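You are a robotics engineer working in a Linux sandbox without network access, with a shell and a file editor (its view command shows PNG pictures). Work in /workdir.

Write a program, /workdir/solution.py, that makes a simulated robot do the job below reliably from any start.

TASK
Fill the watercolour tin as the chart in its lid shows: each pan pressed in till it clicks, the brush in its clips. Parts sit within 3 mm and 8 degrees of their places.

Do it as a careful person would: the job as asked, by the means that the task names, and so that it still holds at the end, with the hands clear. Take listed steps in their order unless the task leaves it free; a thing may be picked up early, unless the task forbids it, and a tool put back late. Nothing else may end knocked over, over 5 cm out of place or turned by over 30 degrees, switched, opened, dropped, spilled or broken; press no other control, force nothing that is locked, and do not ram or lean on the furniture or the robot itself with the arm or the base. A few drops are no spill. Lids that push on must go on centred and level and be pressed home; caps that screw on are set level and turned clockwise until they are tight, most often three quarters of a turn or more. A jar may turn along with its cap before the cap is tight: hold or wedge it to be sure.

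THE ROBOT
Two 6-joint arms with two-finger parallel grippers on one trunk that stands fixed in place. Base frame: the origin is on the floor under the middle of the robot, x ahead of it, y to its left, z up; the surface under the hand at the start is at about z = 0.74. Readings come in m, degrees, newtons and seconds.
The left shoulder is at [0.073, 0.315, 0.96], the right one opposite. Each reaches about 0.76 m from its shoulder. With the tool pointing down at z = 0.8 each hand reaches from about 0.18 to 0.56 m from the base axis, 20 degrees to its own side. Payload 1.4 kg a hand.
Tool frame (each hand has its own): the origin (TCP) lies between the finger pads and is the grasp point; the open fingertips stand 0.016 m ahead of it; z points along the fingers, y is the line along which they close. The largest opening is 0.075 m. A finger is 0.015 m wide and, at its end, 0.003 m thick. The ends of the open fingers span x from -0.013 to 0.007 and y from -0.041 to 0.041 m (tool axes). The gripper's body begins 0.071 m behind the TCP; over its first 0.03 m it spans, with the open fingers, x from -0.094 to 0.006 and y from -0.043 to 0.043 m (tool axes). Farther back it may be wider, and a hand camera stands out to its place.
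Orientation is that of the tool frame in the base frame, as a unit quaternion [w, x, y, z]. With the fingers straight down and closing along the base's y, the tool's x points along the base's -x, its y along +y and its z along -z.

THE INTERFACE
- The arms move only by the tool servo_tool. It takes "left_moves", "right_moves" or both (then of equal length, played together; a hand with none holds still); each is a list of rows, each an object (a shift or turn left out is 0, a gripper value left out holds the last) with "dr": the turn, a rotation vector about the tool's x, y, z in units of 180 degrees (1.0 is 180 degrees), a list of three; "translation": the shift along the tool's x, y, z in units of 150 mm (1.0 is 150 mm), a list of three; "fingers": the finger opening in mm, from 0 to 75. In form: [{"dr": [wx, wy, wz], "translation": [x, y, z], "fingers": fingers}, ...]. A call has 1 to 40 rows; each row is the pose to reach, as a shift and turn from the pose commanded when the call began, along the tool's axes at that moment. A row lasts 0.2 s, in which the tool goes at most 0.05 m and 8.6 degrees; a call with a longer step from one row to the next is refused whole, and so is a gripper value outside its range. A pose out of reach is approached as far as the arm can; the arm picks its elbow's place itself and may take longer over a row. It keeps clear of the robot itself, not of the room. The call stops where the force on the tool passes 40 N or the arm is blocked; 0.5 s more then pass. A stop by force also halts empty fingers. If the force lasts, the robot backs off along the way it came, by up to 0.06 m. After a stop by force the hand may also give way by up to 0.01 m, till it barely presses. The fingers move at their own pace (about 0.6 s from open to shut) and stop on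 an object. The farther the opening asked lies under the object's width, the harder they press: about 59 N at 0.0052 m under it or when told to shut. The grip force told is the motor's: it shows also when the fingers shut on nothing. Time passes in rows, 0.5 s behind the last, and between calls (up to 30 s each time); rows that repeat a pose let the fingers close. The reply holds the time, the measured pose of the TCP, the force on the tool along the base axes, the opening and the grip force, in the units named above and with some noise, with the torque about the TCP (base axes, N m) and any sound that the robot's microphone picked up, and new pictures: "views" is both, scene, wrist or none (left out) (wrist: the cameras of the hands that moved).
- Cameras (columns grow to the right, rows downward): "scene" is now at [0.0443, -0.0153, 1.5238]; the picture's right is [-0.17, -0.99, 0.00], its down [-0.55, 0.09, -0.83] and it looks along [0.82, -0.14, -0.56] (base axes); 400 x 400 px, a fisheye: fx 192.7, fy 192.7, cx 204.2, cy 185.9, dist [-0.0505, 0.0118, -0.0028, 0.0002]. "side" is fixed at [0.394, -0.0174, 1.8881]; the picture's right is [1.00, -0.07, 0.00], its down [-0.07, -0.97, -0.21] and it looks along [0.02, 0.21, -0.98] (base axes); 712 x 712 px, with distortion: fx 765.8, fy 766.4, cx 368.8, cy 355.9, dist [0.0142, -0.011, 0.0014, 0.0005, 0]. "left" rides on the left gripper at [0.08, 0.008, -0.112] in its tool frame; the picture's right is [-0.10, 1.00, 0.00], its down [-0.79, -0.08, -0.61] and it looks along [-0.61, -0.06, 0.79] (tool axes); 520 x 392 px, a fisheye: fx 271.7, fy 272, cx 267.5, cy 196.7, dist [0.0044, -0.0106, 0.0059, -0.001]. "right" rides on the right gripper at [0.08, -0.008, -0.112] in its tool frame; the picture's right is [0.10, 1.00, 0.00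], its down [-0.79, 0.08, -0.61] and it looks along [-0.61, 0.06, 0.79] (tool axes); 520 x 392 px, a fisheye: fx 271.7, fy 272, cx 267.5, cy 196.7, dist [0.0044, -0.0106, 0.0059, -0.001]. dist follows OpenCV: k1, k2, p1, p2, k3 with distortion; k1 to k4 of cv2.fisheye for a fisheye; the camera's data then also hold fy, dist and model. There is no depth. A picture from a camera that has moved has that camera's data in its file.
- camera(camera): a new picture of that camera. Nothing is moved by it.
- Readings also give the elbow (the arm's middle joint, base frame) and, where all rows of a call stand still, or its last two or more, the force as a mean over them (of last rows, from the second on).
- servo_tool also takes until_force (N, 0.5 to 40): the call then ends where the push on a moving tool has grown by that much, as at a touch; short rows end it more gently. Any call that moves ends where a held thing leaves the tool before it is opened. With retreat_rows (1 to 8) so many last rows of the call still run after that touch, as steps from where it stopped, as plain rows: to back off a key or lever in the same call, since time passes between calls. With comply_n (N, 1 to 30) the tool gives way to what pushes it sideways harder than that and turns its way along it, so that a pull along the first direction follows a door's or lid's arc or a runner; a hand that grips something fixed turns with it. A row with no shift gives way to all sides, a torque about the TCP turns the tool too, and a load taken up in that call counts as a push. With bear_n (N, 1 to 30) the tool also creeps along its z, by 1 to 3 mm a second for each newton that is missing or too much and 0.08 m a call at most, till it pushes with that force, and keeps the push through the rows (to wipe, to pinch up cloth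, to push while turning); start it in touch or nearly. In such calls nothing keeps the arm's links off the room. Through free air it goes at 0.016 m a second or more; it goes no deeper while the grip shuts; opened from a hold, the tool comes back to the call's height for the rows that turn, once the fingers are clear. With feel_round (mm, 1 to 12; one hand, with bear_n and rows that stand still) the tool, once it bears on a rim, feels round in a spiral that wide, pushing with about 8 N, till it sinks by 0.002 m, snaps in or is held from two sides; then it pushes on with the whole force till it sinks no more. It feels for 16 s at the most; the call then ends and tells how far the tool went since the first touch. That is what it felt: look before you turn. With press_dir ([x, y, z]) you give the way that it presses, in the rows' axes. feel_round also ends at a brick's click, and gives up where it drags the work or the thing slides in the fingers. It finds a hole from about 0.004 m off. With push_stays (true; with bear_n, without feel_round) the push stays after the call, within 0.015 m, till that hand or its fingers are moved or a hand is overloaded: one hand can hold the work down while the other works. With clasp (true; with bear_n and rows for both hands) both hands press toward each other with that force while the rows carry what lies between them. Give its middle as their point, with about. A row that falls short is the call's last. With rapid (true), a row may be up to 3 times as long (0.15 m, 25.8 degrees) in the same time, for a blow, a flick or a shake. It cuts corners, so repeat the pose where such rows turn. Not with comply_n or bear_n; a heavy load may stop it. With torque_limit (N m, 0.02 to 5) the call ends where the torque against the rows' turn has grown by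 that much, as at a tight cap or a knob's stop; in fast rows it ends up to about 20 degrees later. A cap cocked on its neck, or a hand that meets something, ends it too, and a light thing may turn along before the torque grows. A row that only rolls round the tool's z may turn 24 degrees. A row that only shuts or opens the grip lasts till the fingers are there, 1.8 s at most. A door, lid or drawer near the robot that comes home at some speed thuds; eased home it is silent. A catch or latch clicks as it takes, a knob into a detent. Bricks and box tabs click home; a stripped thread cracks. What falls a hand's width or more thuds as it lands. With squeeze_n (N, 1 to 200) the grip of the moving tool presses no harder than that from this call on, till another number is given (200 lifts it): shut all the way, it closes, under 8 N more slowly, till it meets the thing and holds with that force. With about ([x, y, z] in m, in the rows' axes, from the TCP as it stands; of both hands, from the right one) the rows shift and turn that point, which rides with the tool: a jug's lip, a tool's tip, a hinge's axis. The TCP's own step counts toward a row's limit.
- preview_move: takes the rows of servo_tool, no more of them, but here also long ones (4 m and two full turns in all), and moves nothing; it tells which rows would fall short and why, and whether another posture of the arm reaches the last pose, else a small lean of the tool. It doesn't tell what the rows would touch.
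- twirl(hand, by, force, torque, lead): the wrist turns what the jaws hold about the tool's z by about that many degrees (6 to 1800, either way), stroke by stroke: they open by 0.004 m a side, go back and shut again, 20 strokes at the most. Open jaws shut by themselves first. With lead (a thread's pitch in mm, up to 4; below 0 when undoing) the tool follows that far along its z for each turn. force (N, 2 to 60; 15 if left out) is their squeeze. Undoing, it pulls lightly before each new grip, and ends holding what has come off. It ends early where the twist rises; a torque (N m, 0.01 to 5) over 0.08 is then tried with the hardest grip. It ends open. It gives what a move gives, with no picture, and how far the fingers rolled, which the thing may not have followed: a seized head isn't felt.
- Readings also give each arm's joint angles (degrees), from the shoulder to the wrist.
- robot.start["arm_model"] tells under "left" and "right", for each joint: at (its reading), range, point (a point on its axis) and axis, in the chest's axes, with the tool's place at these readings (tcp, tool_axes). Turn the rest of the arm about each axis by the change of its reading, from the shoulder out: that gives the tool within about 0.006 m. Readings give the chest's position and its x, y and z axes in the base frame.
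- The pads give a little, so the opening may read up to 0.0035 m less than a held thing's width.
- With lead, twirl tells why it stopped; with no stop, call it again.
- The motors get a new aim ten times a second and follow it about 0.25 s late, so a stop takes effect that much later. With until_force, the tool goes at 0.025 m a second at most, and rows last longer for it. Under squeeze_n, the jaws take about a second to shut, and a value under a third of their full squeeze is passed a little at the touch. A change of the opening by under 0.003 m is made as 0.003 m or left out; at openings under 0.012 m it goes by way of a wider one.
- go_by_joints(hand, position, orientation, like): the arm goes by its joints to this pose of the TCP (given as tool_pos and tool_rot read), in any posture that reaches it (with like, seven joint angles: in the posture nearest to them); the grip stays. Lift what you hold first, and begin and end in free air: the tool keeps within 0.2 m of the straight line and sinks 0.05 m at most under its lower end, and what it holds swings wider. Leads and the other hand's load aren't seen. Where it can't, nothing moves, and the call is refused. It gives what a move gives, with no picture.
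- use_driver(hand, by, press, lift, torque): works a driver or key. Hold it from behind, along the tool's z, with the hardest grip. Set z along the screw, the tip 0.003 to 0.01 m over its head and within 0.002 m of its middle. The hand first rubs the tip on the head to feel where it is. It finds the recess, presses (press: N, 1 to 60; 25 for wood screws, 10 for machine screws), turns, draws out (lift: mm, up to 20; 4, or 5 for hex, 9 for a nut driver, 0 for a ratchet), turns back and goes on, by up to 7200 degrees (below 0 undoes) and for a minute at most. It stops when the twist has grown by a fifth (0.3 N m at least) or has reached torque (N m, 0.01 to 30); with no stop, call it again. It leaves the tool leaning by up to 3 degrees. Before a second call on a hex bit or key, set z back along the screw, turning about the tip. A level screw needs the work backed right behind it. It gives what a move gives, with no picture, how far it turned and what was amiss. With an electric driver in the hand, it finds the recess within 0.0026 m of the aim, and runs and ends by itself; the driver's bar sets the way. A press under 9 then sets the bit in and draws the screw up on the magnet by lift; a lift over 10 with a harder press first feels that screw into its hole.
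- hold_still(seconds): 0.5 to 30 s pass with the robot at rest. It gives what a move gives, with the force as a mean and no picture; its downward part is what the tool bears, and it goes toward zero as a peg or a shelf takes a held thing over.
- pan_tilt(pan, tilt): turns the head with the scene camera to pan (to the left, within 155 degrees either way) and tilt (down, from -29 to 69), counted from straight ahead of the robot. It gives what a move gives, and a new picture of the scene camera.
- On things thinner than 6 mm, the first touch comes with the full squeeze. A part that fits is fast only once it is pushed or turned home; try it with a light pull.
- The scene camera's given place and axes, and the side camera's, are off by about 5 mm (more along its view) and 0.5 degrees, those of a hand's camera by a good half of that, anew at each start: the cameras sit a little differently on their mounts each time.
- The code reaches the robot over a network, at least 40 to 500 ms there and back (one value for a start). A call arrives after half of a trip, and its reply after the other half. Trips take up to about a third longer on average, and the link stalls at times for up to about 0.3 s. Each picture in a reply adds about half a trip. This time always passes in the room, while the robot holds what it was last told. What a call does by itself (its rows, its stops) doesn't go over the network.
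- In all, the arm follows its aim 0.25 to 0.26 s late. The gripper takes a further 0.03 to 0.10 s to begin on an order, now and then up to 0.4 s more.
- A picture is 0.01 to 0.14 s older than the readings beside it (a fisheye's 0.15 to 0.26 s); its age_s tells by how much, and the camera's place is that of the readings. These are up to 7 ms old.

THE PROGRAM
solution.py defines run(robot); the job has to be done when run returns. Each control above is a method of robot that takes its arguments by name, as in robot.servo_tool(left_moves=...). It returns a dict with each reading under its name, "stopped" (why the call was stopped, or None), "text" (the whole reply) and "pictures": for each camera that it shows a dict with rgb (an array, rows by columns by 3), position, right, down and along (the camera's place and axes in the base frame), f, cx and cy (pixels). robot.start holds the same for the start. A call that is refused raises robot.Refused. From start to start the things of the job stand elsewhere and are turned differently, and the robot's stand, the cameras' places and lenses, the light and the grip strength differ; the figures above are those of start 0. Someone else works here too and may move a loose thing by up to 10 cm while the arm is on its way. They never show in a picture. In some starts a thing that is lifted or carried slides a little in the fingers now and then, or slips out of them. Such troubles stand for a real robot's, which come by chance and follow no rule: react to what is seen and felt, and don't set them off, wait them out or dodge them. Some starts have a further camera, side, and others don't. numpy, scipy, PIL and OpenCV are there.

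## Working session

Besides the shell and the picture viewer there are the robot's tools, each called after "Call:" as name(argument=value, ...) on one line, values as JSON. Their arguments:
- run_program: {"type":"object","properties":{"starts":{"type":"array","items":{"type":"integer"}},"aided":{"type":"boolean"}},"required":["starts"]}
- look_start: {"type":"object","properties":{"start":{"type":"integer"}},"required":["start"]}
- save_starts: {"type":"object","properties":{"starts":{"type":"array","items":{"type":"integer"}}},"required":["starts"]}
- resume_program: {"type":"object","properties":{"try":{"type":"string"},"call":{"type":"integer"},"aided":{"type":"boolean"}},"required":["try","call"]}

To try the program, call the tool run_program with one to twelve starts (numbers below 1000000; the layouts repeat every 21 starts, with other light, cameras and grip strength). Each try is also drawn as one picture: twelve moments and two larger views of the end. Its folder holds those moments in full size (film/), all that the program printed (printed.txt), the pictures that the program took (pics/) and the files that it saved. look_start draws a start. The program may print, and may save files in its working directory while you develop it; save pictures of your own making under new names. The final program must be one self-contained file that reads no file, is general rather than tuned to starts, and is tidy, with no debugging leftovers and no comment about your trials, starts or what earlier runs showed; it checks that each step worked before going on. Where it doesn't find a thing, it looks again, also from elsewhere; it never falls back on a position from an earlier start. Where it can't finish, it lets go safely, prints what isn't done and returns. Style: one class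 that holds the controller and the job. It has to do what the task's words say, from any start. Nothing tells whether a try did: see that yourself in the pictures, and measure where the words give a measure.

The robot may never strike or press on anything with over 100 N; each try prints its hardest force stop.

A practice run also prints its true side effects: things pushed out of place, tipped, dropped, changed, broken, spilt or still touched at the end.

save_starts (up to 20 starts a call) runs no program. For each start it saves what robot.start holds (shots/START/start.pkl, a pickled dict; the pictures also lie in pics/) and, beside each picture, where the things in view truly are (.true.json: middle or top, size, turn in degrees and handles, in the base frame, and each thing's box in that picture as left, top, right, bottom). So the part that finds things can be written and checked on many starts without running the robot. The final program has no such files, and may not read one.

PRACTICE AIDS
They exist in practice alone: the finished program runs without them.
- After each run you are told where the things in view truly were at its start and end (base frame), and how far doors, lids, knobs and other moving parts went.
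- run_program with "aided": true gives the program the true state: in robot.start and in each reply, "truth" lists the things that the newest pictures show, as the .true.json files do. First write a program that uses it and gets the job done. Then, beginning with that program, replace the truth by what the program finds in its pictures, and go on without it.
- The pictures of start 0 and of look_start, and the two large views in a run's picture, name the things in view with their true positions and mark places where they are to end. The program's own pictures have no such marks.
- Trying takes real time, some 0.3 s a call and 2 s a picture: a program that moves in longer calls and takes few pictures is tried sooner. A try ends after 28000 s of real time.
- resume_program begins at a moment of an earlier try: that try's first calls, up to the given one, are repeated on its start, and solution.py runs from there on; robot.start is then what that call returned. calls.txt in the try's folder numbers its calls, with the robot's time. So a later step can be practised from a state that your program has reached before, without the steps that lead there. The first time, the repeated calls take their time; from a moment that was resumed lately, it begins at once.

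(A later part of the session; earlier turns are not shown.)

```bash
cd /workdir/dev; sed -n 740,1050p p4.py
```

```text
        places = sorted(places, key=lambda at: norm(at[:2] - near[:2]) + 0.15 * (at[2] != 0))
        self.lookouts, self.glances = [(near[0], near[1], roll) for roll in (0, 80, -80)] + places, 3

    def inspect(self, thing):
        """Look at a thing again, from where it would be taken. Gives the thing for the slot, or None if that is full."""
        hand, grasps, take, _ = min(self.offers(thing), key=lambda offer: offer[2].min())
        roll = self.reach(hand, thing.pose @ grasps[take.argmin()])[5]
        if not np.isfinite(take.min()):
            hand, roll = "left" if thing.pose[1, 3] > 0 else "right", (self.tries[self.slot] % 3 - 1) * 70 * DEG
        self.use(hand)
        view = self.look_at(place(thing.pose), roll)
        if thing is self.brush and self.tries[BRUSH_SLOT] > 1 and self.in_clips(view):
            return self.seat(thing)
        self.take_stock(view, place(thing.pose))
        found = self.assign().get(self.slot)
        if not found or norm(place(found.pose) - place(thing.pose)) > 0.05:
            raise RuntimeError("the thing is not where it was, or has another colour")
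        return found

    def handle(self, thing):
        """Do with the thing for the present slot what its state calls for."""
        thing.tries += 1
        if thing is not self.brush and self.in_well(thing, self.slot):
            if self.pokes[self.slot] < 1 + (self.slot in self.clicked):
                return self.poke(thing)
            if self.slot in self.clicked:
                return self.seat(thing)
        thing = self.inspect(thing)
        if thing:
            self.fetch(thing)

    def approach(self, thing, plan):
        """Bring the open fingers down around a thing, measuring it on the way. Tells whether the plan has held good."""
        self.use(plan.hand)
        planned, held = thing.pose, inverse(plan.grasp)
        self.head_for(planned @ plan.grasp, 0.035, width(thing, plan.grasp) + 0.012)
        above = np.abs(planned[2, :3]) @ thing.half + planned[2, 3] - apply(planned @ plan.grasp, [0.016 * UP])[0, 2]
        for hover, slack, confirmed in ((min(above, 0.018) + 0.006, 0.002, False), (0.004, 0.001, True)):
            if not self.measure(thing, self.view(), confirmed):
                self.lose(thing, place(planned), "the thing is not where it was")
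            change = untwist(inverse(planned) @ thing.pose)
            if norm(change[:3]) > 12 * DEG or norm(change[3:]) > 0.012 or leeway(self.reach(self.hand, thing.pose @ plan.grasp)) < 0:
                return False
            self.line_up(thing.pose, held, hover, slack)
        for attempt in range(2):
            if attempt:
                self.line_up(thing.pose, held, 0.004, 0.001)
            self.sink(thing.pose, held)
            height = (self.tool(self.hand) @ held)[2, 3] - thing.pose[2, 3]
            thing.precise = plan.precise and self.handy(thing) and -0.002 < height < 0.003
            if -0.002 < height < 0.003:
                break
        if height > 0.005:
            self.misses.append(thing.pose @ plan.grasp)
        return height <= 0.005

    def fetch(self, thing):
        """Take a thing into the fingers."""
        for _ in range(3):
            plan = self.plan(thing)
            if self.approach(thing, plan):
                break
        else:
            raise RuntimeError("the thing lies otherwise than it seemed")
        thing.tool = self.tool(self.hand)
        self.pressed = thing if thing is not self.brush and self.in_well(thing, self.slot) else None
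        self.grip(0)
        thing.held = thing.grasped = inverse(squared((inverse(thing.pose) @ thing.tool)[None])[0])
        self.load, self.pressed, thing.attempts, thing.flat, self.pokes[self.slot] = thing, None, 0, False, 0
        if self.slot in self.seated:
            return self.let_go()
        self.check_load()
        if not (self.in_tin(place(thing.pose)[None])[0] and self.lifts_tin()):
            return self.clicked.discard(self.slot)
        if thing is not self.brush and norm(place(thing.pose) - place(self.tin @ WELLS[self.slot])) < WELL_PITCH / 2:
            self.seat(thing)
        self.let_go()

    def lifts_tin(self):
        """Pull lightly at the load. If it is fast and does not come away from the tin, ease off again."""
        q, tool = self.joints(self.hand), self.tool(self.hand)
        self.follow(list(rise(q, np.linspace(0.003, 0.018, 5))))
        view, spot = self.view(), apply(inverse(self.tin), [place(tool)])
        guesses = self.tin, self.tool(self.hand) @ inverse(tool) @ self.tin
        fit = max((track_tin(view, guess, self.state[LID_STATE]) for guess in guesses), key=lambda fit: fit.score)
        if self.tool(self.hand)[2, 3] - apply(fit.pose if fit.good else self.tin, spot)[0, 2] > 0.005:
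            return False
        self.sink(tool, np.eye(4))
        self.loosen_tin(0.003)
        return True

    def deliver(self):
        """Carry the load to its slot and press it home, or set it down on the table for another grasp."""
        thing = self.load
        thing.attempts += 1
        thing.precise &= thing.attempts < 3
        plan = self.plan(thing)
        view = self.look_at(place(plan.pose), self.reach(self.hand, plan.pose @ plan.grasp)[5])
        self.loosen_tin(0.001)
        if not plan.final:
            self.take_stock(view, place(plan.pose))
        elif self.see_tin(view) is None:
            self.find_tin()
        plan = self.plan(thing)
        self.head_for(plan.pose @ plan.grasp, 0.03)
        if plan.final:
            self.insert(thing, plan.pose)
        else:
            self.line_up(plan.pose, thing.held, 0.008, 0.003)
            self.sink(shift(-0.001 * UP) @ plan.pose, thing.held)
            thing.flat = True
        self.let_go()

    def insert(self, thing, pose):
        """Lower the load into its slot and press on it.

        If a pan catches on an edge, try a little nearer to the camera and a little farther, as distance is seen least
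        well, and then with another grasp. If the brush lies off centre, lift it and allow for that.
        """
        self.insertions[self.slot] += 1
        hovers, offset = ((0.016, 0.0015), (0.0085, 0.0008), (0.0085, 0.0007)), np.zeros(3)
        for attempt in range(3):
            self.lower(thing, pose, hovers[attempt > 0:], offset)
            self.check_load()
            if thing is self.brush:
                self.press((6, 11))
                fit = self.see_clips(self.view())
                if not fit or not fit.ends or abs(fit.off) < 0.0015 or attempt == 2:
                    return
                offset = offset - fit.off * self.tin[:3, 0]
            else:
                entered = self.press(CLICK_FORCES)
                fingers_first = apply(inverse(thing.held), FINGERTIP)[:, 2].min() < -0.001
                if self.slot in self.clicked or fingers_first or (entered and self.insertions[self.slot] % 2 == 0):
                    return
                step = 0.004 if self.insertions[self.slot] % 3 == 0 else 0.0025
                offset = (step if attempt else -step) * unit(self.tool(self.hand)[:3, 0] * (1, 1, 0))
            self.back_off()
        thing.precise = False
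        raise RuntimeError("the pan does not go into its well")

    def lower(self, thing, pose, hovers, offset=(0, 0, 0)):
        """Line the hand up over the slot, looking again at each height, and lower it; once more if it strays."""
        self.pressed = None if thing is self.brush else thing
        for tolerance in (0.0025, 0.0035, 0.005):
            for hover, slack in hovers:
                tin = self.see_tin(self.view())
                goal = nearest_turn((self.tin if tin is None else tin) @ GOALS[self.slot], thing.turns, pose)
                if norm(place(goal) - place(pose)) > 0.012:
                    raise RuntimeError("the tin has moved")
                goal = shift(offset) @ goal
                self.line_up(goal, thing.held, hover, slack)
            self.sink(goal, thing.held)
            if self.slot in self.seated or norm(place(self.tool(self.hand) @ thing.held)[:2] - place(goal)[:2]) < tolerance:
                return
            self.back_off()
            hovers = hovers[-1:]
        raise RuntimeError("the hand keeps straying from the slot")

    def in_well(self, pan, slot):
        """Whether a pan lies in or on a well."""
        off = untwist(inverse(nearest_turn(self.tin @ WELLS[slot], PAN_TURNS, pan.pose)) @ pan.pose)
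        return norm(off[3:5]) < 0.0065 and abs(off[5]) < 0.008 and norm(off[:2]) < 35 * DEG and abs(off[2]) < 12 * DEG

    def see_clips(self, view):
        """The brush with how far along its clips it is off its place, if the view shows it in them."""
        tin = self.see_tin(view)
        if tin is None:
            return None
        view.free = view.bare
        fit = track_brush(view, tin @ CLIPS, (1e-5, 1e-5, 0.03, 0.01, 0.003, 0.0002))
        fit.off, aside, _ = place(inverse(tin) @ fit.pose) - place(CLIPS)
        return fit if fit.sides > 12 and abs(aside) < 0.003 else None

    def in_clips(self, view):
        """Whether the view shows the brush in its clips, centred and the right way round."""
        fit = self.see_clips(view)
        return fit and fit.sides > 25 and fit.ends == 2 and abs(fit.off) < 0.0024

    def poke(self, pan):
        """Press a pan that lies in its well home with the fingertips."""
        self.pokes[self.slot] += 1
        poses = self.tin @ WELLS[self.slot] @ PAN_TURNS
        costs = np.array([self.rate(hand, pan, poses, PAN_POKES, 2.0 * (hand != self.hand), True) for hand in self.base])
        which, turn, tool = np.unravel_index(costs.argmin(), costs.shape)
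        if not np.isfinite(costs.min()):
            raise RuntimeError("there is no way to press the pan home")
        self.use(list(self.base)[which])
        pan.held = inverse(PAN_POKES[tool])
        self.head_for(poses[turn] @ PAN_POKES[tool], 0.03, 0.012)
        self.lower(pan, poses[turn], ((0.012, 0.002), (0.008, 0.0012)))
        self.press(CLICK_FORCES)
        self.review(pan)

    def seat(self, thing):
        """Count the thing in the present slot as done. Work on a pan may have upset the brush, if that is in."""
        if BRUSH_SLOT in self.seated:
            self.seated.remove(BRUSH_SLOT)
            self.note_brush(self.tin @ CLIPS, np.inf)
        self.seated.add(self.slot)
        self.clicked.add(self.slot)
        self.forget(thing)

    def unseat(self, slot):
        """Count a pan that had clicked home as loose again."""
        self.seated.remove(slot)
        self.pokes[slot] = 0
        pan = new_pan(self.tin @ WELLS[slot])
        pan.colour = pan.past = 8.0 * (np.arange(WHITE) != self.colours()[slot])
        self.pans.append(pan)

    def let_go(self):
        """Open the fingers and see how the load lies then."""
        thing, self.load = self.load, None
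        thing.pose = resting(self.tool(self.hand) @ thing.held)[0]
        q = self.joints(self.hand)
        self.play([q + self.lead(q, True, 0)])
        self.grip(self.reply[self.hand + "_finger_gap"] + 0.009)
        self.review(thing)

    def review(self, thing):
        """Measure a thing anew after touching it, unless it has clicked home."""
        self.pressed = None
        if self.slot in self.seated:
            return
        self.plan_search(place(thing.pose))
        if thing is self.brush:
            thing.distance = np.inf
        else:
            thing.sightings, thing.past = [], np.minimum(thing.colour - thing.colour.min(), 8)
        view = self.look_at(place(thing.pose), self.joints(self.hand)[5])
        if thing is self.brush and self.in_clips(view):
            self.seat(thing)
        else:
            self.take_stock(view, place(thing.pose))

    def recover(self):
        """After a failed step: lift the hand, settle its aim and see whether it still has its load."""
        self.pressed = None
        if self.load and self.slot in self.seated:
            self.let_go()
        self.follow(self.climb(self.joints(self.hand)))
        self.anchor(self.hand)
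        if self.load:
            self.check_load()

    def advance(self):
        """Do the next piece of work. Tells whether there was any."""
        empty = [slot for slot in range(len(GOALS)) if slot not in self.seated and self.tries[slot] < 16]
        things = self.assign()
        ready = [slot for slot in empty if slot in things and (slot != BRUSH_SLOT or len(empty) == 1 or not self.lookouts)]

        def urgency(slot):
            at = place(things[slot].pose)
            far_side = at[1] * (1 if self.hand == "right" else -1) > 0
            return self.tries[slot] // 4, slot == BRUSH_SLOT, not self.in_tin(at[None])[0], slot != self.slot, far_side

        if self.load:
            self.deliver()
        elif ready and not (self.glances > 0 and self.slot in empty and self.slot not in things):
            self.slot = min(ready, key=urgency)
            self.tries[self.slot] += 1
            self.plan_search(place(things[self.slot].pose))
            self.handle(things[self.slot])
        elif empty and self.lookouts:
            x, y, roll = self.lookouts.pop(0)
            self.glances -= 1
            if abs(y) > 0.1:
                self.use("left" if y > 0 else "right")
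            self.take_stock(self.look_at((x, y), roll * DEG))
        else:
            return False
        return True

    def attempt(self, step, *arguments):
        """Take a step, first recovering if the last one failed. Gives its result, or True if it fails."""
        self.target = None
        try:
            if self.failed and self.hand:
                self.recover()
            self.failed = False
            return step(*arguments)
        except (RuntimeError, ValueError, self.robot.Refused) as trouble:
            print("A step failed:", trouble)
            self.misses += [] if self.target is None else [self.target]
            self.failed = True
            return True

    def set_aside(self):
        """Put the load down on the table."""
        if self.load:
            self.load.attempts = 3
            self.deliver()

    def run(self):
        for _ in range(3):
            if not self.attempt(self.prepare):
                break
        for _ in range(0 if self.failed else 150):
            if not self.attempt(self.advance):
                break
        for step in (self.set_aside, lambda: self.use(None)):
            if self.attempt(step):
                self.attempt(step)
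        names = [NAMES[paint] + " pan" for paint in self.colours()] + ["brush"]
        missing = [name for slot, name in enumerate(names) if slot not in self.seated]
        print("Not in place: " + ", ".join(missing) if missing else "The tin is filled.")


def run(robot):
    Job(robot).run()
```

```bash
cd /workdir/dev; sed -n 1,330p p3.py
```

```text
from p2 import *


# ---------------------------------------------------------------- colours

# Each material: its colour beside the table's wood, and its spread in saturation, hue and brightness.
MATERIALS = {
    "yellow": ((267, 219, 52), (0.09, 0.02, 0.25)),
    "orange": ((252, 148, 76), (0.075, 0.017, 0.15)),
    "red": ((220, 68, 60), (0.1, 0.025, 0.25)),
    "purple": ((125, 76, 154), (0.065, 0.025, 0.3)),
    "blue": ((66, 87, 170), (0.1, 0.025, 0.3)),
    "green": ((60, 137, 70), (0.1, 0.035, 0.3)),
    "brown": ((153, 95, 62), (0.055, 0.013, 0.17)),
    "black": ((62, 57, 50), (0.06, 0.025, 0.3)),
    "pink": ((266, 163, 188), (0.035, 0.018, 0.22)),
    "turquoise": ((62, 160, 150), (0.09, 0.025, 0.33)),
    "white": ((185, 171, 150), (0.05, 0.014, 0.33)),
    "wood": ((199, 160, 108), (0.028, 0.013, 0.35)),
}
NAMES = list(MATERIALS)
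BLACK, WHITE, WOOD = map(NAMES.index, ("black", "white", "wood"))
SHADES, SPREADS = (np.array(column, np.float32) for column in zip(*MATERIALS.values()))
GROUND_LIGHT = {WOOD: SHADES[WOOD].sum(), WHITE: 600}
VAGUENESS = np.log(SPREADS.prod(1) / SPREADS[WOOD].prod())
WORK_AREA = np.array([(0.26, -0.4), (0.66, 0.5)])


def tone(rgb):
    """Chroma (a complex number) and brightness of colours."""
    r, g, b = np.moveaxis(np.maximum(rgb, 0) + 8, -1, 0)
    return (r - g + 1j * (r + g - 2 * b) / 1.732) / (r + g + b), np.log(np.maximum(np.maximum(r, g), b))


def unlikeness(rgb, shades):
    """How unlike each material, of the shades given, colours are, as a negative log likelihood."""
    (chroma, level), (own_chroma, own_level) = tone(rgb[..., None, :]), tone(shades)
    off, level = (chroma - own_chroma) * np.exp(-1j * np.angle(own_chroma)), level - own_level
    level[..., BLACK] = np.maximum(level[..., BLACK], 0)
    square = (off.real / SPREADS[:, 0]) ** 2 + (off.imag / SPREADS[:, 1]) ** 2 + (level / SPREADS[:, 2]) ** 2
    return 5 * np.log1p(square / 7) + VAGUENESS


def lit(view, light=1.0):
    """The materials' shades in a view under this much light: bright ones bleach, and none exceeds the camera's range."""
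    shades = SHADES * np.float32(light)
    return np.minimum(shades + np.maximum(shades[:, :2].mean(1, keepdims=True) - 243, 0), 255 * view.gain)


def material_costs(view, rgb, light=1.0):
    """How unlike each material colours in a view are, allowing for overexposure."""
    costs, full = unlikeness(rgb, SHADES * np.float32(light)), rgb[..., 0] > 240 * view.gain[0]
    costs[full] = np.minimum(costs[full], unlikeness(rgb[full], lit(view, light)))
    return costs


def classify(view):
    """Add to the view the gain that gives the wood its usual colour, and each pixel's odds for each material."""
    points = grid(*np.linspace(*WORK_AREA, 50).T, [TABLE])
    uv = project(view, points)
    seen = in_sight(view, uv)
    near = np.argsort(norm(points[seen] - place(view.pose)))[:1200]
    colours = sample(view.rgb, uv[seen][near]).astype(np.float32)
    warm = colours[colours[:, 0] > 1.45 * colours[:, 2] + 10]
    view.gain = SHADES[WOOD] / np.median(warm, 0) if len(warm) > 20 else np.ones(3, np.float32)
    likely = np.exp(-material_costs(view, cv2.GaussianBlur(view.rgb * view.gain, (0, 0), 0.7)))
    view.odds = (255 * likely / (likely.sum(-1, keepdims=True) + 1e-4)).astype(np.uint8)


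def evidence(view, materials):
    """A map from -1 to 1 of whether a pixel shows one of the materials; 0 where the view is masked."""
    return (view.odds[..., materials].sum(-1, dtype=np.float32) / 127.5 - 1) * view.free


def far_edge(view):
    """How far ahead the table's wood ends."""
    ahead = np.arange(0.45, 0.75, 0.003)
    wood = sample(evidence(view, [WOOD]), project(view, grid(ahead, np.arange(-0.4, 0.45, 0.01), [TABLE])))
    wood = wood.reshape(len(ahead), -1).mean(1)
    return ahead[np.argmin(np.convolve(wood, [1, 1, 1, 0, -1, -1, -1], "valid")) + 3]


def cabinet_end(view, edge):
    """How far to the right the cabinet behind the table may reach."""
    across = np.arange(-0.4, 0.45, 0.01)
    wood = sample(evidence(view, [WOOD]), project(view, grid(edge + np.arange(0.015, 0.046, 0.005), across, [CABINET_TOP])))
    return across[np.argmax(wood.reshape(-1, len(across)).mean(0) > 0)] - 0.04


def paint_costs(view, poses):
    """How much worse than the best one each paint explains the patch at each pose, in the light that suits them best."""
    uv = project(view, apply(poses, grid((-0.004, 0, 0.004), (-0.003, 0, 0.003), [0])))
    patches, shown = np.median(sample(view.rgb, uv), 1) * view.gain, in_sight(view, uv).all(1, keepdims=True)
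    options = [(unlikeness(patches, lit(view, light)) - VAGUENESS)[:, :WHITE] * shown for light in np.geomspace(0.35, 3, 16)]
    costs = min(options, key=lambda costs: costs[linear_sum_assignment(costs)].sum())
    return np.minimum(costs - costs.min(1, keepdims=True), 8)


def search_tin(view, edge, count=4):
    """The poses on the table, short of its far edge, at which a tin would best explain the colours in the view, best first."""
    border = lambda x, y, z: np.vstack([grid(np.linspace(-x, x, 9), (-y, y), [z]),
                                        grid((-x, x), np.linspace(-y, y, 5)[1:-1], [z])])
    outside = border(0.113, 0.056, 0.006)
    parts = [grid(np.linspace(-0.092, 0.092, 8), (-0.035, -0.018, 0.034), [FLOOR]),
             grid(WELL_X, [WELL_Y], [FLOOR]), border(0.1015, 0.0445, 0.012), outside[outside[:, 1] < 0.05],
             apply(CARD, grid(np.linspace(-0.09, 0.09, 7), (0.015, 0.033, 0.08), [0])), place(SQUARES)]
    solid, paint = list(range(WOOD)), list(range(WHITE))
    maps = {side: [evidence(view, m) for m in materials] for side, materials in (
        (True, ([WHITE], solid, solid, [WOOD], [WHITE], paint)),
        (False, ([WHITE, BLACK], solid, solid, [WOOD], [BLACK], [BLACK])))}

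    def score(places, blur):
        poses = shift(places * (1, 1, 0) + TABLE * UP) @ spin(2, places[:, 2])
        card = poses @ CARD
        facing = (unit(place(view.pose) - place(card)) * card[:, :3, 2]).sum(1)
        sums = np.zeros((len(parts), len(places)))
        for side, images in maps.items():
            these = (facing > 0) == side
            seen = (inverse(view.pose) @ poses[these]).astype(np.float32)
            for row, points, image in zip(sums, parts, images):
                row[these] = sample(cv2.GaussianBlur(image, (0, 0), blur), pixels(view, apply(seen, points))).sum(1)
        return poses, sums[:4].sum(0) + sums[4:].sum(0) * np.minimum(2 * np.abs(facing), 1)

    per_metre = view.focal[0] / (place(view.pose)[2] - TABLE)
    places = grid(np.arange(0.28, 0.63, 0.016), np.arange(-0.28, 0.29, 0.016), np.arange(0, 360, 12) * DEG)
    places = places[places[:, 0] + 0.103 * np.abs(np.cos(places[:, 2])) + 0.046 * np.abs(np.sin(places[:, 2])) < edge]
    total, best = score(places, 0.005 * per_metre)[1], []
    for _ in range(count):
        at = places[total.argmax()]
        total[(norm(places[:, :2] - at[:2]) < 0.05) & (np.cos(places[:, 2] - at[2]) > 0.7)] = -np.inf
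        for size in (0.005, 0.0025, 0.0012):
            around = at + grid(*[range(-3, 4)] * 3) * (size, size, 10 * size)
            poses, near = score(around, 0.5 * size * per_metre)
            at = around[near.argmax()]
        best.append((near.max(), poses[near.argmax()]))
    return [pose for _, pose in sorted(best, key=lambda item: -item[0])]


# ---------------------------------------------------------------- the pans

PAN = np.array([0.0095, 0.015, 0.006])
BOARD = 0.008
CORNERS = grid((-1, 1), (-1, 1), (-1, 1))
FACES = np.array([[0, 1, 3, 2], [4, 6, 7, 5], [0, 4, 5, 1], [2, 3, 7, 6], [0, 2, 6, 4], [1, 5, 7, 3]])
PAN_BODY = CORNERS * (0.0094, 0.0149, 0.00525) - (0, 0, 0.00075)
PAN_PAINT = CORNERS * (0.0083, 0.0141, 0.00075) + (0, 0, 0.00525)
LEANS = np.array([(0, 0), (0, 20), (25, 0), (47, 0), (22, 16), (22, -16), (90, 0), (90, 18), (90, -18), (180, 0),
                  (0, 90)]) * DEG
ATTITUDES = (spin(2, np.arange(0, 360, 15) * DEG) @ (spin(0, LEANS[:, 1]) @ spin(1, LEANS[:, 0]))[:, None])


def face_cover(corners, directions, blur):
    """How much each face of a box (corners in the camera's frame) covers each direction."""
    faces = corners[..., FACES, :]
    outward = np.cross(faces[..., 1, :] - faces[..., 0, :], faces[..., 2, :] - faces[..., 0, :])
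    facing = (outward * faces[..., 0, :]).sum(-1) < 0
    borders = unit(np.cross(np.roll(faces[facing], -1, -2), faces[facing])) * (0.85 / blur)
    inside = np.tanh(borders.astype(np.float32) @ directions.T.astype(np.float32))
    covered = np.zeros(facing.shape + (len(directions),), np.float32)
    covered[facing] = np.maximum(inside[:, :2] + inside[:, 2:], 0).prod(1) / 4
    return covered


def pan_layers(poses, directions, blur):
    """How much the body's six faces, the paint's sides and the paint's top cover each direction."""
    body, paint = (face_cover(apply(poses, box), directions, blur) for box in (PAN_BODY, PAN_PAINT))
    body[:, 5] = np.maximum(body[:, 5] - paint.sum(1), 0)
    paint *= (np.maximum(1 - body.sum(1), 0) / np.maximum(paint.sum(1), 1e-3)).clip(0, 1)[:, None]
    return np.concatenate([body, paint[:, :4].sum(1, keepdims=True), paint[:, 5:]], 1)


def pan_patch(view, poses, image):
    """The pixels in and around pans (camera frame): directions, colours, and sectors for the background."""
    outline = pixels(view, apply(poses, CORNERS * PAN)).reshape(-1, 2)
    mask = np.zeros_like(view.free)
    hull = cv2.convexHull(np.round(outline).astype(np.int32))
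    cv2.fillConvexPoly(mask, hull, 1)
    cv2.polylines(mask, [hull], True, 1, 7)
    rows, columns = np.nonzero(mask & view.free)
    uv = np.stack([columns, rows], 1)
    bearing = np.arctan2(*(uv - outline.mean(0)).T) * 6 / np.pi
    sectors = np.maximum(1 - np.abs((bearing - np.arange(12)[:, None] + 6) % 12 - 6), 0)
    return rays(view, uv), image[rows, columns] * view.gain, sectors.astype(np.float32)


def draw_pan(patch, poses, blur):
    """Draw a pan at each pose, each face in the colour that fits best. Gives misfits, colours and areas."""
    directions, seen, sectors = patch
    layers = pan_layers(poses, directions, blur)
    layers = np.concatenate([layers, sectors * np.maximum(1 - layers.sum(1, keepdims=True), 0)], 1)
    colours = np.linalg.solve(layers @ layers.swapaxes(1, 2) + 0.01 * np.eye(20, dtype=np.float32), layers @ seen)
    return (layers.swapaxes(1, 2) @ colours - seen).reshape(len(poses), -1), colours, layers.sum(-1)


def fit_pan(view, guess, spread, blurs=(1.6, 0.6)):
    """The pose near the guess at which a drawn pan matches the picture; spread is along the pan's own axes."""
    start = pose = inverse(view.pose) @ guess
    for blur in blurs:
        patch = pan_patch(view, pose, cv2.GaussianBlur(view.rgb, (0, 0), blur))
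        if len(patch[0]) < 80:
            break
        x, _ = least_squares(lambda x: draw_pan(patch, pose @ twist(x), np.hypot(blur, 0.75) / view.focal[0])[0],
                             [2e-3] * 3 + [1e-4] * 3, spread, untwist(inverse(start) @ pose), 40.0)
        pose = pose @ twist(x)
    return view.pose @ pose


def straightness(view, image, pose):
    """For each face of a pan (camera frame), the share of its outline that shows as a straight edge; and its area."""
    uv = pixels(view, np.concatenate([apply(pose, PAN_BODY)[FACES[:5]], apply(pose, PAN_PAINT)[FACES[5:]]]))
    sides = np.roll(uv, -1, 1) - uv
    along = unit(sides)[:, :, None]
    across = along[..., ::-1] * (-1, 1)
    points = (uv[:, :, None] + sides[:, :, None] * np.linspace(0.2, 0.8, 6)[:, None]
              + across * np.linspace(-1, 1, 5).reshape(-1, 1, 1, 1, 1))
    rise, drift = (norm(sample(image, points + step) - sample(image, points - step)) for step in (across, along))
    shown = in_sight(view, points)
    shares = (np.clip(10 * (rise - 3 * drift), 0, 1) * shown).sum(-1) / (shown.sum(-1) + 0.5)
    return shares.max(0).mean(1), np.maximum(sides[:, 0, 1] * sides[:, 1, 0] - sides[:, 0, 0] * sides[:, 1, 1], 0)


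def judge_pans(view, poses):
    """Sightings of a pan at each pose: how badly it fits, how much of it shows and what its colour is."""
    levels = cv2.GaussianBlur(np.log(view.rgb * view.gain + 20), (0, 0), 0.7)
    seen = inverse(view.pose) @ poses
    patch = pan_patch(view, seen, cv2.GaussianBlur(view.rgb, (0, 0), 0.6))
    misfits, colours, areas = draw_pan(patch, seen, 0.95 / view.focal[0])
    plain = np.sum((patch[1] - patch[1].mean(0)) ** 2) + 1 if len(patch[1]) else 1
    sightings = []
    for pose, local, misfit, colour, area in zip(poses, seen, misfits, colours, areas + 1e-6):
        outline = cv2.convexHull(pixels(view, apply(local, CORNERS * PAN)).astype(np.float32))
        paint = area[6:8] @ colour[6:8] / area[6:8].sum()
        as_other = material_costs(view, colour)
        bare_ground = (as_other[8:, view.ground] < as_other[8:].min(1) + 1.5) & (area[8:] > 0.5)
        light = np.quantile(colour[8:][bare_ground].sum(1), 0.8) / GROUND_LIGHT[view.ground] if bare_ground.any() else 1
        lights = np.clip(light, 0.6, 1.4) ** 0.6 * np.array([0.8, 1.1] if 0.6 < pose[2, 2] < 0.97 else [1])
        as_paint = np.min([material_costs(view, paint[None], light)[0] for light in lights], 0)
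        if as_paint.argmin() in (BLACK, WHITE):
            rimmed = colour[5].sum() > 1.4 * paint.sum() and (pose[2, 2] > 0.5 or paint.max() < 55)
            as_paint[BLACK] = as_paint.min() + (0 if rimmed else 4)
        upper = np.outer(pose[2, :3], (-1, 1)).ravel() > 0.8
        as_body = np.where(upper, as_other[:6, WHITE], as_other[:6, [BLACK, WHITE]].min(1))
        stray = np.clip(as_body - as_other[:6, :WHITE].min(1), 0, 4) @ area[:6]
        bare = np.clip(as_paint[:WHITE].min() - as_paint.min(), 0, 4)
        _, axis, angle = resting(pose)
        unusual = (angle > DEG) + (axis == 1) + 2 * (pose[2, 2] < -0.5)
        misfit = np.sum(misfit ** 2) / plain * (1 + (stray + bare * area[6:8].sum()) / area[:8].sum())
        shares, sizes = straightness(view, levels, local)
        shares = shares[sizes >= 0.4 * sizes.max()]
        sightings.append(SimpleNamespace(
            view=view, pose=pose, misfit=misfit, cost=np.log(misfit + 0.003) + 0.17 * unusual, paint=area[6:8].sum(),
            shown=area[:8].sum() / cv2.contourArea(outline) / 0.9,
            alone=bare_ground @ area[8:] / area[8:].sum(), straight=shares.max(), boxy=shares.mean(),
            colour=np.minimum(as_paint[:WHITE] - as_paint[:WHITE].min(), 8)
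            * np.clip(area[7] / 150 - 0.3, 0, 1) * (1 - bare / 4)))
    return sightings


def resting(pose):
    """The pose turned so that the axis nearest to the vertical is vertical; that axis, and the angle turned."""
    axis = np.abs(pose[2, :3]).argmax()
    up = pose[:3, axis] * np.sign(pose[2, axis])
    angle = np.arccos(min(up[2], 1))
    turn = Rotation.from_rotvec(unit(np.cross(up, UP)) * angle).as_matrix()
    return frame(turn @ pose[:3, :3], place(pose)), axis, angle


def underside(pose):
    """How high above the table the lowest corner of a pan is."""
    return pose[2, 3] - np.abs(pose[2, :3]) @ PAN - TABLE


def refit_pan(view, pose, turn=0.2, lift=0.004):
    """Fit a pan from a pose, allowing for about this much turn and lift; one that lies flat stays so."""
    _, axis, angle = resting(pose)
    upward = np.arange(3) == axis
    return fit_pan(view, pose, np.r_[np.where(upward | (angle > DEG), turn, 1e-5), np.where(upward, lift, 0.004)])


def best_pan(view, guesses):
    """The best sighting from any of the guesses; in the tin, a pan most likely sits in a well."""
    fits = [fit_pan(view, guess, [0.2] * 3 + [0.004] * 3) for guess in guesses]
    best = min(judge_pans(view, np.array(fits)), key=lambda sighting: sighting.misfit).pose
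    starts = [best, resting(best)[0]] + [resting(fit)[0] for fit in fits if abs(fit[2, 0]) > 0.9][:1]
    if best[2, 2] < 0.5:
        line = unit(place(best) - place(view.pose))
        mirrored = frame((np.eye(3) - 2 * np.outer(line, line)) @ best[:3, :3] * (-1, 1, 1), place(best))
        starts.append(resting(mirrored)[0])
    starts += [start @ spin(1, np.pi) for start in starts if start[2, 2] < 0.5]
    fits = [refit_pan(view, start) for start in starts]
    fits = [fit for fit in fits if not DEG < resting(fit)[2] < (12 if view.ground == WOOD else 25) * DEG]
    wells = sorted(view.wells, key=lambda well: norm(project(view, place(well)) - project(view, place(best))))[:1]
    sightings = judge_pans(view, np.array(fits + wells))
    sightings[-1].cost -= 0.45 * len(wells)
    return min(sightings, key=lambda sighting: sighting.cost)


def is_pan(sighting):
    """Whether a sighting is of a pan rather than of a stain, a shadow or an edge."""
    if abs(sighting.pose[2, 3] - TABLE - 0.014) > 0.022:
        return False
    if sighting.view.ground == WHITE:
        return sighting.shown > 0.45 and sighting.paint > 40 and sighting.misfit < 0.4 and sighting.straight > 0.4
    straight = sighting.straight if sighting.colour.max() > 3 else sighting.boxy
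    return sighting.shown > 0.6 and sighting.alone > 0.4 and straight > 0.5 + 0.5 * sighting.misfit


def track_paint(view, guess, paint, spread):
    """Fit the outline of a pan's paint. Gives the pose and the number of edge points that fit."""
    rgb, tint = cv2.GaussianBlur(view.rgb * view.gain / SHADES[WHITE], (0, 0), 0.6), SHADES[paint] / SHADES[WHITE]
    pale = rgb.min(2)
    dull = pale if paint == BLACK else 1 - rgb @ unit(tint - tint.mean())
    start = pose = inverse(view.pose) @ guess
    half = PAN_PAINT[-1]
    for reach in (6, 3, 2, 1.5):
        eye, found = place(inverse(pose)), []
        for out in np.array([(1, 0, 0), (-1, 0, 0), (0, 1, 0), (0, -1, 0)]):
            middle = half * (out + UP) - 0.0005 * UP * (eye @ out > half @ np.abs(out))
            along = 0.85 * half * np.cross(UP, out)
            edges = edge_points([(middle - along, middle + along, out, 10)])
            uv, normals = edge_normals(view, pose, edges)
            offset, contrast = find_edges(pale if eye @ out > 0.04 else dull, uv, normals, reach)
            found.append((edges[0], uv + (offset[:, None] + 0.3) * normals, normals, contrast > 0.04))
        points, uv, normals, clear = map(np.concatenate, zip(*found))
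        clear &= in_sight(view, uv - 2.5 * normals)

        def residuals(x):
            return ((pixels(view, apply(pose @ twist(x), points)) - uv) * normals).sum(-1) * clear * 0.22

        x, _ = least_squares(residuals, [1e-4] * 3 + [1e-5] * 3, spread, untwist(inverse(start) @ pose), reach / 6)
```

```bash
cd /workdir/dev; sed -n 330,400p p3.py; cat dbg.py; cat show.py snap.py y2.py rec.py; ls ../runs/047* | head -30
```

```text
        x, _ = least_squares(residuals, [1e-4] * 3 + [1e-5] * 3, spread, untwist(inverse(start) @ pose), reach / 6)
        good = clear & (np.abs(residuals(x)) < 0.25)
        pose = pose @ twist(x)
    return SimpleNamespace(pose=view.pose @ pose, count=good.sum())


def turn_between(a, b):
    """The angle between two attitudes of a pan, which looks the same turned end for end."""
    return norm(untwist(inverse(a) @ b @ spin(2, [0, np.pi]))[:, :3]).min()


def fuse(sightings):
    """The attitude that suits the latest sightings best, at the point nearest to all their lines of sight."""
    sightings = sightings[-4:]
    attitudes = []
    for sighting in sorted(sightings, key=lambda s: norm(place(s.pose) - place(s.view.pose)) / s.shown ** 2):
        if all(turn_between(sighting.pose, other) > 9 * DEG for other in attitudes):
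            attitudes.append(sighting.pose)
    options = [[s if turn_between(s.pose, attitude) < 9 * DEG else
                judge_pans(s.view, refit_pan(s.view, frame(attitude[:3, :3], place(s.pose)), 0.02)[None])[0]
                for s in sightings] for attitude in attitudes]
    best = np.argmin([sum(s.cost for s in option) for option in options])
    weights, points = [], [place(s.pose) for s in options[best]]
    for s, point in zip(sightings, points):
        line = point - place(s.view.pose)
        weights.append(np.linalg.inv(np.eye(3) * (0.008 * norm(line)) ** 2 + np.outer(line, line) * (0.015 + 0.2 * s.misfit) ** 2))
    point = np.linalg.solve(sum(weights), sum(w @ p for w, p in zip(weights, points)))
    return frame(attitudes[best][:3, :3], point), options[best]


def guess_pans(view, point, paint_map, white_map):
    """For each way of lying, the pose near a point that covers most paint and white; the best few, with scores."""
    seen = inverse(view.pose) @ shift(point)
    step = 0.0016 * view.focal[0] / norm(place(seen))
    centre = pixels(view, place(seen))
    uv, moves = centre + step * grid(range(-12, 13), range(-12, 13)), step * grid(range(-5, 6), range(-5, 6))
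    layers = pan_layers((seen @ ATTITUDES).reshape(-1, 4, 4), rays(view, uv), 0.4 * step / view.focal[0])
    scores = sum(part.sum(1) @ sample(image, uv + moves[:, None]).T
                 for part, image in ((layers[:, 6:], paint_map), (layers[:, :6], white_map))).reshape(len(LEANS), -1)
    guesses = []
    for lean in np.argsort(-scores.max(1)):
        yaw, move = divmod(scores[lean].argmax(), len(moves))
        guesses.append((scores[lean].max(), shift(on_level(view, centre + moves[move], point[2])) @ ATTITUDES[lean, yaw]))
    return guesses


def on_level(view, uv, height):
    """The points at a height that show at pixels uv."""
    direction = rays(view, uv) @ view.pose[:3, :3].T
    return place(view.pose) + direction * ((height - place(view.pose)[2]) / np.minimum(direction[..., 2:], -1e-3))


def find_pans(view, wanted):
    """The pans that the view shows at the places for which wanted(points) holds."""
    white_map = np.clip(evidence(view, [WHITE]), -0.6, 1 if view.ground == WOOD else 0.1)
    seeds = []
    for k in view.sought:
        blob = cv2.GaussianBlur(view.odds[..., k] * view.free / np.float32(255), (0, 0), 4)
        rows, columns = np.nonzero((blob > (0.35 if view.ground == WOOD or k == BLACK else 0.15)) & (blob >= cv2.dilate(blob, np.ones((15, 15)))))
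        points = on_level(view, np.stack([columns, rows], 1), TABLE + 0.015)
        near = wanted(points) & (norm(points - place(view.pose)) < 0.36)
        seeds += [(k, point) for point in points[near]]
    found = []
    for k, point in seeds:
        if any(norm(point - place(pan.pose)) < 0.014 for pan in found):
            continue
        guesses = guess_pans(view, point - 0.005 * UP, evidence(view, [k] if k < WHITE else list(range(WHITE))), white_map)
        if guesses[0][0] < (45 if view.ground == WOOD else 15) or any(norm(place(guesses[0][1]) - place(pan.pose)) < 0.008 for pan in found):
            continue
        pan = best_pan(view, [pose for _, pose in guesses[:3]])
        if is_pan(pan) and all(norm(place(pan.pose) - place(other.pose)) > 0.012 for other in found):
import time,sys,functools
from p4 import *
import rec
np.set_printoptions(suppress=True,linewidth=220,precision=1)
PN='gamboge cadmium crimson mauve cobalt viridian umber lampblack'.split(); PN=[n+' pan' for n in PN]+['travel brush']
LOG=None; LIMIT=3000; SNAP='st'
import snap
class Dbg(Job):
    def __init__(s,r):
        super().__init__(r); s.T={}; s.tag=''; s.stocking=False; s.t0=time.process_time()
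        r.hook=lambda:dict(qc={h:v.copy() for h,v in s.aim.items()},tag=s.tag,state=s.state.copy(),mount=dict(s.mount),hand=s.hand,slot=s.slot,held=s.load.held.copy() if s.load else None,seated=set(s.seated))
    def say(s,*a): print('%3d'%s.robot.n,*a,flush=True,file=LOG)
    def truth(s,n):
        s.T.update({t['name']:t for t in s.reply.get('truth',[])}); return s.T.get(n)
    def err(s,pose):
        t=s.truth(PN[s.slot])
        return '' if not t else 'err %s tilt %.0f/%d'%((place(pose)-t['centre'])*1e3,np.degrees(np.arccos(np.clip(pose[2,2],-1,1))),t['tilt'])
    def rel(s):
        t,w=s.truth(PN[s.slot]),s.truth('watercolour tin')
        if not t or not w: return ''
        T=shift([*w['centre'][:2],TABLE])@spin(2,w['yaw']*DEG)@GOALS[s.slot]
        return 'true %s yaw %d tilt %d'%(apply(inverse(T),[t['centre']])[0]*1e3,(t['yaw']-w['yaw']+90)%180-90,t['tilt'])
    def play(s,*a,**k):
        try: super().play(*a,**k)
        finally:
            s.truth('')
            if s.reply.get('heard'): s.say('   heard',s.reply['heard'])
            f=s.reply[s.hand+'_contact_force']
            if s.tag=='press' or norm(f)>12: s.say('   F',f,s.tag,s.reply[s.hand+'_tool_pos'][2],s.rel() if s.slot is not None else '')
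    def prepare(s):
        s.tag='prep'; super().prepare(); s.say('edge %.3f'%s.edge,'tin',s.state[-3:]*(1e3,1e3,1/DEG),'chart',s.colours(),np.sort(s.chart,1)[:,1].min(),'cpu %.0f'%(time.process_time()-s.t0))
        for h in s.base: s.say(h,s.state[ARM_STATE[h]]/ARM_UNITS)
        s.say(' '.join('%s%d:%.0f(%.0f,%.0f)'%(NAMES[p.colour.argmin()][:3],len(p.sightings),np.sort(p.colour)[1]-p.colour.min(),*place(p.pose)[:2]*1e3) for p in s.pans),'brush',s.brush and place(s.brush.pose)*1e3)
    def plan(s,thing):
        p=super().plan(thing); q=s.reach(p.hand,p.pose@p.grasp); g=(p.pose@p.grasp)
        s.say('  plan',p.hand,'final' if p.final else 'stop','%.1f'%p.cost,'pitch %.0f'%np.degrees(-np.arcsin(g[2,0])),'w %.0f'%(width(thing,p.grasp)*1e3),'up %.2f'%p.pose[2,2],np.round(q/DEG)); return p
    def handle(s,thing):
        s.tag='handle'; s.say('HANDLE',PN[s.slot],'t=%.0f'%s.reply['time'],s.err(thing.pose)); super().handle(thing)
    def fetch(s,thing):
        s.tag='fetch'; super().fetch(thing); s.load and s.say('  held',place(s.load.held)*1e3,'gap',s.reply[s.hand+'_finger_gap'],s.load.precise)
    def deliver(s):
        s.tag='deliver'; super().deliver(); s.say('  DONE' if s.slot in s.seated else '  left',PN[s.slot],s.rel())
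    def measure(s,thing,view,*a):
        s.truth(''); ok=super().measure(thing,view,*a)
        if s.stocking:
            if not ok: s.say('  gone',NAMES[thing.colour.argmin()],place(thing.pose)*1e3)
        else: s.say('  meas',ok,s.err(thing.pose),'misfit %.3f'%thing.sightings[-1].misfit if thing is not s.brush and thing.sightings else '')
        return ok
    def poke(s,thing):
        s.tag='poke'; s.say('  POKE',s.rel()); super().poke(thing); s.say('  DONE' if s.slot in s.seated else '  left',PN[s.slot],s.rel())
    def review(s,thing):
        super().review(thing); t=s.assign().get(s.slot)
        if s.slot not in s.seated: s.say('  review',t and s.err(t.pose),t and s.slot<8 and s.in_well(t,s.slot))
    def unseat(s,slot): s.say('  UNSEAT',PN[slot]); super().unseat(slot)
    def see_clips(s,view):
        import p4; tb=p4.track_brush
        def spy(v,g,sp): f=tb(v,g,sp); s.say('  clips' if not s.load else '  heldclips',f.sides,f.ends,place(inverse(g)@f.pose)*1e3,s.rel()); return f
        p4.track_brush=spy
        try: return super().see_clips(view)
        finally: p4.track_brush=tb
    def advance(s):
        if SNAP: snap.dump(s,SNAP+'/%d.pkl'%s.robot.n)
        if s.reply['time']>LIMIT: s.say('TIME LIMIT'); return False
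        return super().advance()
    def track_load(s,view):
        super().track_load(view); t=s.truth(PN[s.slot]); T=s.tool(s.hand); l=s.load
        s.say('  load',place(l.held)*1e3,'turn',untwist(l.held@inverse(l.grasped))[:3]/DEG,*(['true',apply(inverse(T),[t['centre']])[0]*1e3,'tilt %.0f/%d'%(np.degrees(np.arccos(np.clip((T@l.held)[2,2],-1,1))),t['tilt'])] if t else []))
    def settle(s,goal):
        s.ns+=1; q=s.joints(s.hand); super().settle(goal); s.say('    settle',np.array2string((goal-q)/DEG,precision=2),np.array2string((s.joints(s.hand)-goal)/DEG,precision=2))
    def line_up(s,target,held,hover,slack):
        s.ns=0; super().line_up(target,held,hover,slack); P=s.tool(s.hand)@held; s.goal=target
        G=s.tool(s.hand,s.sunk(s.joints(s.hand),held,target[2,3]+hover-.004))@held
        s.say('  line %.0f n%d'%(hover*1e3,s.ns),(place(G)-place(target))[:2]*1e3,'z %.1f'%((P[2,3]-target[2,3])*1e3),untwist(inverse(target)@P)[:3]/DEG)
    def sink(s,target,held):
        n=s.robot.n; super().sink(target,held); P=s.tool(s.hand)@held
        s.say('  sink n%d'%(s.robot.n-n),(place(P)-place(target))*1e3,s.rel() if s.load else '')
    def press(s,*a):
        tag,s.tag=s.tag,'press'
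        try: return super().press(*a)
        finally: s.tag=tag
    def see_tin(s,view,search=False):
        a=s.tin; r=super().see_tin(view,search)
        if r is None and (search or s.tag=='deliver'): s.say('  no tin',search)
        elif norm(place(a)-place(s.tin))>.004: s.say('  tin moved',(place(s.tin)-place(a))*1e3)
        return r
    def take_stock(s,view,around=None):
        old=list(s.pans); s.stocking=True; super().take_stock(view,around); s.stocking=False; new=[p for p in s.pans if not any(p is o for o in old)]
        if s.tag!='prep' and (around is None or new): s.say('  stock',place(view.pose)*1e3,['%s(%.0f,%.0f)'%(NAMES[p.colour.argmin()][:3],*place(p.pose)[:2]*1e3) for p in new])
    def recover(s): s.tag='recover'; s.say('RECOVER'); super().recover()
def run(robot,cls=None):
    global LOG
    import p4,traceback
    LOG=open('dbg.txt','w')
    j=(cls or Dbg)(rec.Rec(robot)); p4.print=j.say
    try: j.run()
    except Exception: LOG.write(traceback.format_exc()); print(traceback.format_exc()[-300:])
    j.say('t=%.0f cpu %.0f'%(j.reply['time'],time.process_time()-j.t0)); print('seated',sorted(j.seated),'tries',j.tries)
def restore(s,run,n):
    x=rec.load('/workdir/runs/'+run)[n+1][3]
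    s.aim,s.state,s.mount,s.hand,s.seated=x['qc'],x['state'],x['mount'],x['hand'],x['seated']
    s.doubt=s.doubt*0.01; s.doubt[-3:,-3:]=np.diag([.001,.001,.01])**2; s.edge=0.62; s.tries[0]=1
import sys; sys.path.insert(0,'/workdir/dev')
import rec,cv2,numpy as np
def pic(L,n):
    while not L[n][2]['pictures']: n-=1
    r=rec.unpack(L[n][2]); return next(iter(r['pictures'].values()))['rgb']
def sheet(ims,cols,name='m1.png'):
    while len(ims)%cols: ims.append(np.zeros_like(ims[0]))
    cv2.imwrite('/workdir/dev/'+name,np.vstack([np.hstack(ims[i:i+cols]) for i in range(0,len(ims),cols)])[...,::-1])
if __name__=='__main__':
    L=rec.load('/workdir/runs/'+sys.argv[1]); ims=[]; mode=sys.argv[2]
    for n in map(int,sys.argv[3:]):
        im=pic(L,n)
        if mode=='z': im=cv2.resize(im[110:280,170:370],None,fx=2,fy=2,interpolation=cv2.INTER_CUBIC)
        else: im=cv2.resize(im,(520,392))
        im=np.ascontiguousarray(im); cv2.putText(im,str(n),(3,14),0,.5,(255,0,255),1); ims.append(im)
    sheet(ims,3)
import pickle,zlib,io,os,numpy as np,rec,cv2
def dump(job,path):
    class P(pickle.Pickler):
        def persistent_id(s,o):
            if isinstance(o,np.ndarray) and o.ndim>=2 and o.shape[0]>=392 and o.shape[1]>=400:
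                if o.ndim==2: return ('free',o.shape,zlib.compress(np.packbits(o).tobytes(),1))
                return ('rgb',zlib.crc32(np.ascontiguousarray(o[::8,::8]).tobytes())) if o.shape[2]==3 else ('none',)
    os.makedirs(os.path.dirname(path),exist_ok=True)
    with open(path,'wb') as f: P(f).dump({k:v for k,v in job.__dict__.items() if k not in('robot','play')})
_C={}
def log(run):
    if run not in _C:
        _C.clear(); L=rec.load(run); idx={}
        for n,e in enumerate(L):
            for k,p in e[2]['pictures'].items(): idx[zlib.crc32(np.ascontiguousarray(cv2.imdecode(p['png'],1)[::8,::8]).tobytes())]=p['png']
        _C[run]=L,idx
    return _C[run]
def load(run,n):
    L,idx=log(run); ns=sorted(int(f[:-4]) for f in os.listdir(run+'/st')); n=max(k for k in ns if k<=n); got={}
    class U(pickle.Unpickler):
        def persistent_load(s,p):
            if p[0]=='free': return np.unpackbits(np.frombuffer(zlib.decompress(p[2]),np.uint8))[:p[1][0]*p[1][1]].reshape(p[1])
            if p[0]=='rgb':
                if p[1] not in got: got[p[1]]=cv2.imdecode(idx[p[1]],1) if p[1] in idx else None
                return got[p[1]]
    return n,U(open(run+'/st/%d.pkl'%n,'rb')).load()
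class Stop(BaseException): pass
class Replay:
    class Refused(Exception): pass
    def __init__(s,run,n=0,stop=10**9):
        s.L=log(run)[0]; s.n=n; s.stop=stop; s.start=rec.unpack(s.L[0][2]); s.hook=None
    def __getattr__(s,name):
        def call(**kw):
            if s.n>=s.stop or s.n+1>=len(s.L) or s.L[s.n+1][0]!=name: raise Stop
            s.n+=1; r=s.L[s.n][2]
            if 'refused' in r: raise s.Refused(r['refused'])
            return rec.unpack(r)
        return call
def job(run,n,stop=None,cls=None,quiet=False):
    """the job at the last snapshot up to call n, on a robot that replays the log; with stop, played on till that call"""
    import dbg,p4,sys
    run='/workdir/runs/'+run; dbg.LOG=open('/dev/null','w') if quiet else sys.stdout; dbg.SNAP=None
    n,st=load(run,n); j=(cls or dbg.Dbg)(Replay(run,n,stop or 10**9)); j.__dict__.update(st); p4.print=j.say
    for t in j.pans+[j.brush]:
        if t and not hasattr(t,'tries'): t.tries=0; t.flat=False; t.precise=True
    if stop:
        try:
            while j.attempt(j.advance): pass
        except Stop: pass
    return j
if __name__=='__main__':
    import dbg,p4,sys
    for run in sys.argv[1:]:
        run='/workdir/runs/'+run; dbg.LOG=open('/dev/null','w'); dbg.SNAP=run+'/st'; j=dbg.Dbg(Replay(run)); p4.print=j.say
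        try: j.run()
        except Stop: print('stopped')
        print(run,j.robot.n,len(j.robot.L))
import rec,sys,pickle,dbg,p2,p2_old,numpy as np
from p4 import *
def views(run,step=1):
    L=rec.load('/workdir/runs/'+run); T={}; out=[]
    class R: start=rec.unpack(L[0][2])
    j=Job(R); prev=None
    for n,(name,kw,r,h) in enumerate(L):
        T.update({t['name']:t for t in r.get('truth',[])})
        if n<52 or not r['pictures'] or not h or h['hand'] not in r['pictures'] or 'watercolour tin' not in T: continue
        if n%step: continue
        hand=h['hand']; j.reply=rec.unpack(r); j.aim=h['qc']; j.state=L[min(n+1,len(L)-1)][3].get('state',h['state']); j.mount=h['mount']; j.hand=hand
        v=make_view(j.reply['pictures'][hand],j.tool(hand)@j.mount[hand]); cover_hand(v,j.mount[hand],r[hand+'_finger_gap'])
        if h['held'] is not None: cover(v,apply(inverse(j.mount[hand])@h['held'],CORNERS*((BRUSH if h['slot']==8 else PAN)+0.002)),1)
        w=T['watercolour tin']; tin=shift([*w['centre'][:2],TABLE])@spin(2,w['yaw']*DEG)
        yield n,v,tin,j.state[LID_STATE],j.tin,h['held'] is not None
if __name__=='__main__':
    res=[]
    for run in sys.argv[2:]:
        for n,v,tin,lid,est,held in views(run):
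            if not held and n%3: continue
            row=[]
            for mod,K,RR in ((p2_old,0,0),(p2,5,2.5),(p2,5,0),(p2,7,2.5)):
                p2.K=K; p2.RR=RR; fit=mod.track_tin(v,est,lid)
                if not fit.shown: break
                row.append(np.r_[place(inverse(tin)@fit.pose)*1e3,fit.count,fit.shown,fit.good,fit.sure])
            else: res.append((run,n,held,np.array(row)))
    pickle.dump(res,open(sys.argv[1],'wb'))
import pickle,cv2,numpy as np,copy,time
def pack(r):
    r=dict(r); P={}
    for k,p in (r.get('pictures') or {}).items():
        p=dict(p); p['png']=cv2.imencode('.png',p.pop('rgb'),[cv2.IMWRITE_PNG_COMPRESSION,1])[1]; P[k]=p
    r['pictures']=P; return r
def unpack(r):
    r=dict(r); r['pictures']={k:dict(p,rgb=cv2.imdecode(p['png'],1)) for k,p in r['pictures'].items()}; return r
class Rec:
    def __init__(s,robot,strip=False):
        s.r=robot; s.Refused=robot.Refused; s.f=open('log.pkl','wb'); s.n=0; s.strip=strip; s.note={}; s.hook=None
        pickle.dump(('start',{},pack(robot.start),{}),s.f); s.start=robot.start; s.last=robot.start
    def __getattr__(s,name):
        def call(**kw):
            try: r=getattr(s.r,name)(**kw)
            except s.Refused as e:
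                pickle.dump((name,kw,{'refused':str(e),'pictures':{}},{}),s.f); s.n+=1; raise
            s.n+=1; s.last=r; pickle.dump((name,kw,pack(r),s.hook() if s.hook else {}),s.f); s.f.flush(); return r
        return call
def load(run):
    L=[]; f=open(run+'/log.pkl','rb')
    while True:
        try: L.append(pickle.load(f))
        except EOFError: return L
../runs/047_start318:
calls.txt
dbg.txt
film
film.png
log.pkl
pics
printed.txt
solution.py
st

../runs/047_start319:
calls.txt
dbg.txt
film
film.png
log.pkl
pics
printed.txt
solution.py
st

../runs/047_start320:
calls.txt
dbg.txt
film
film.png
log.pkl
pics
printed.txt
```

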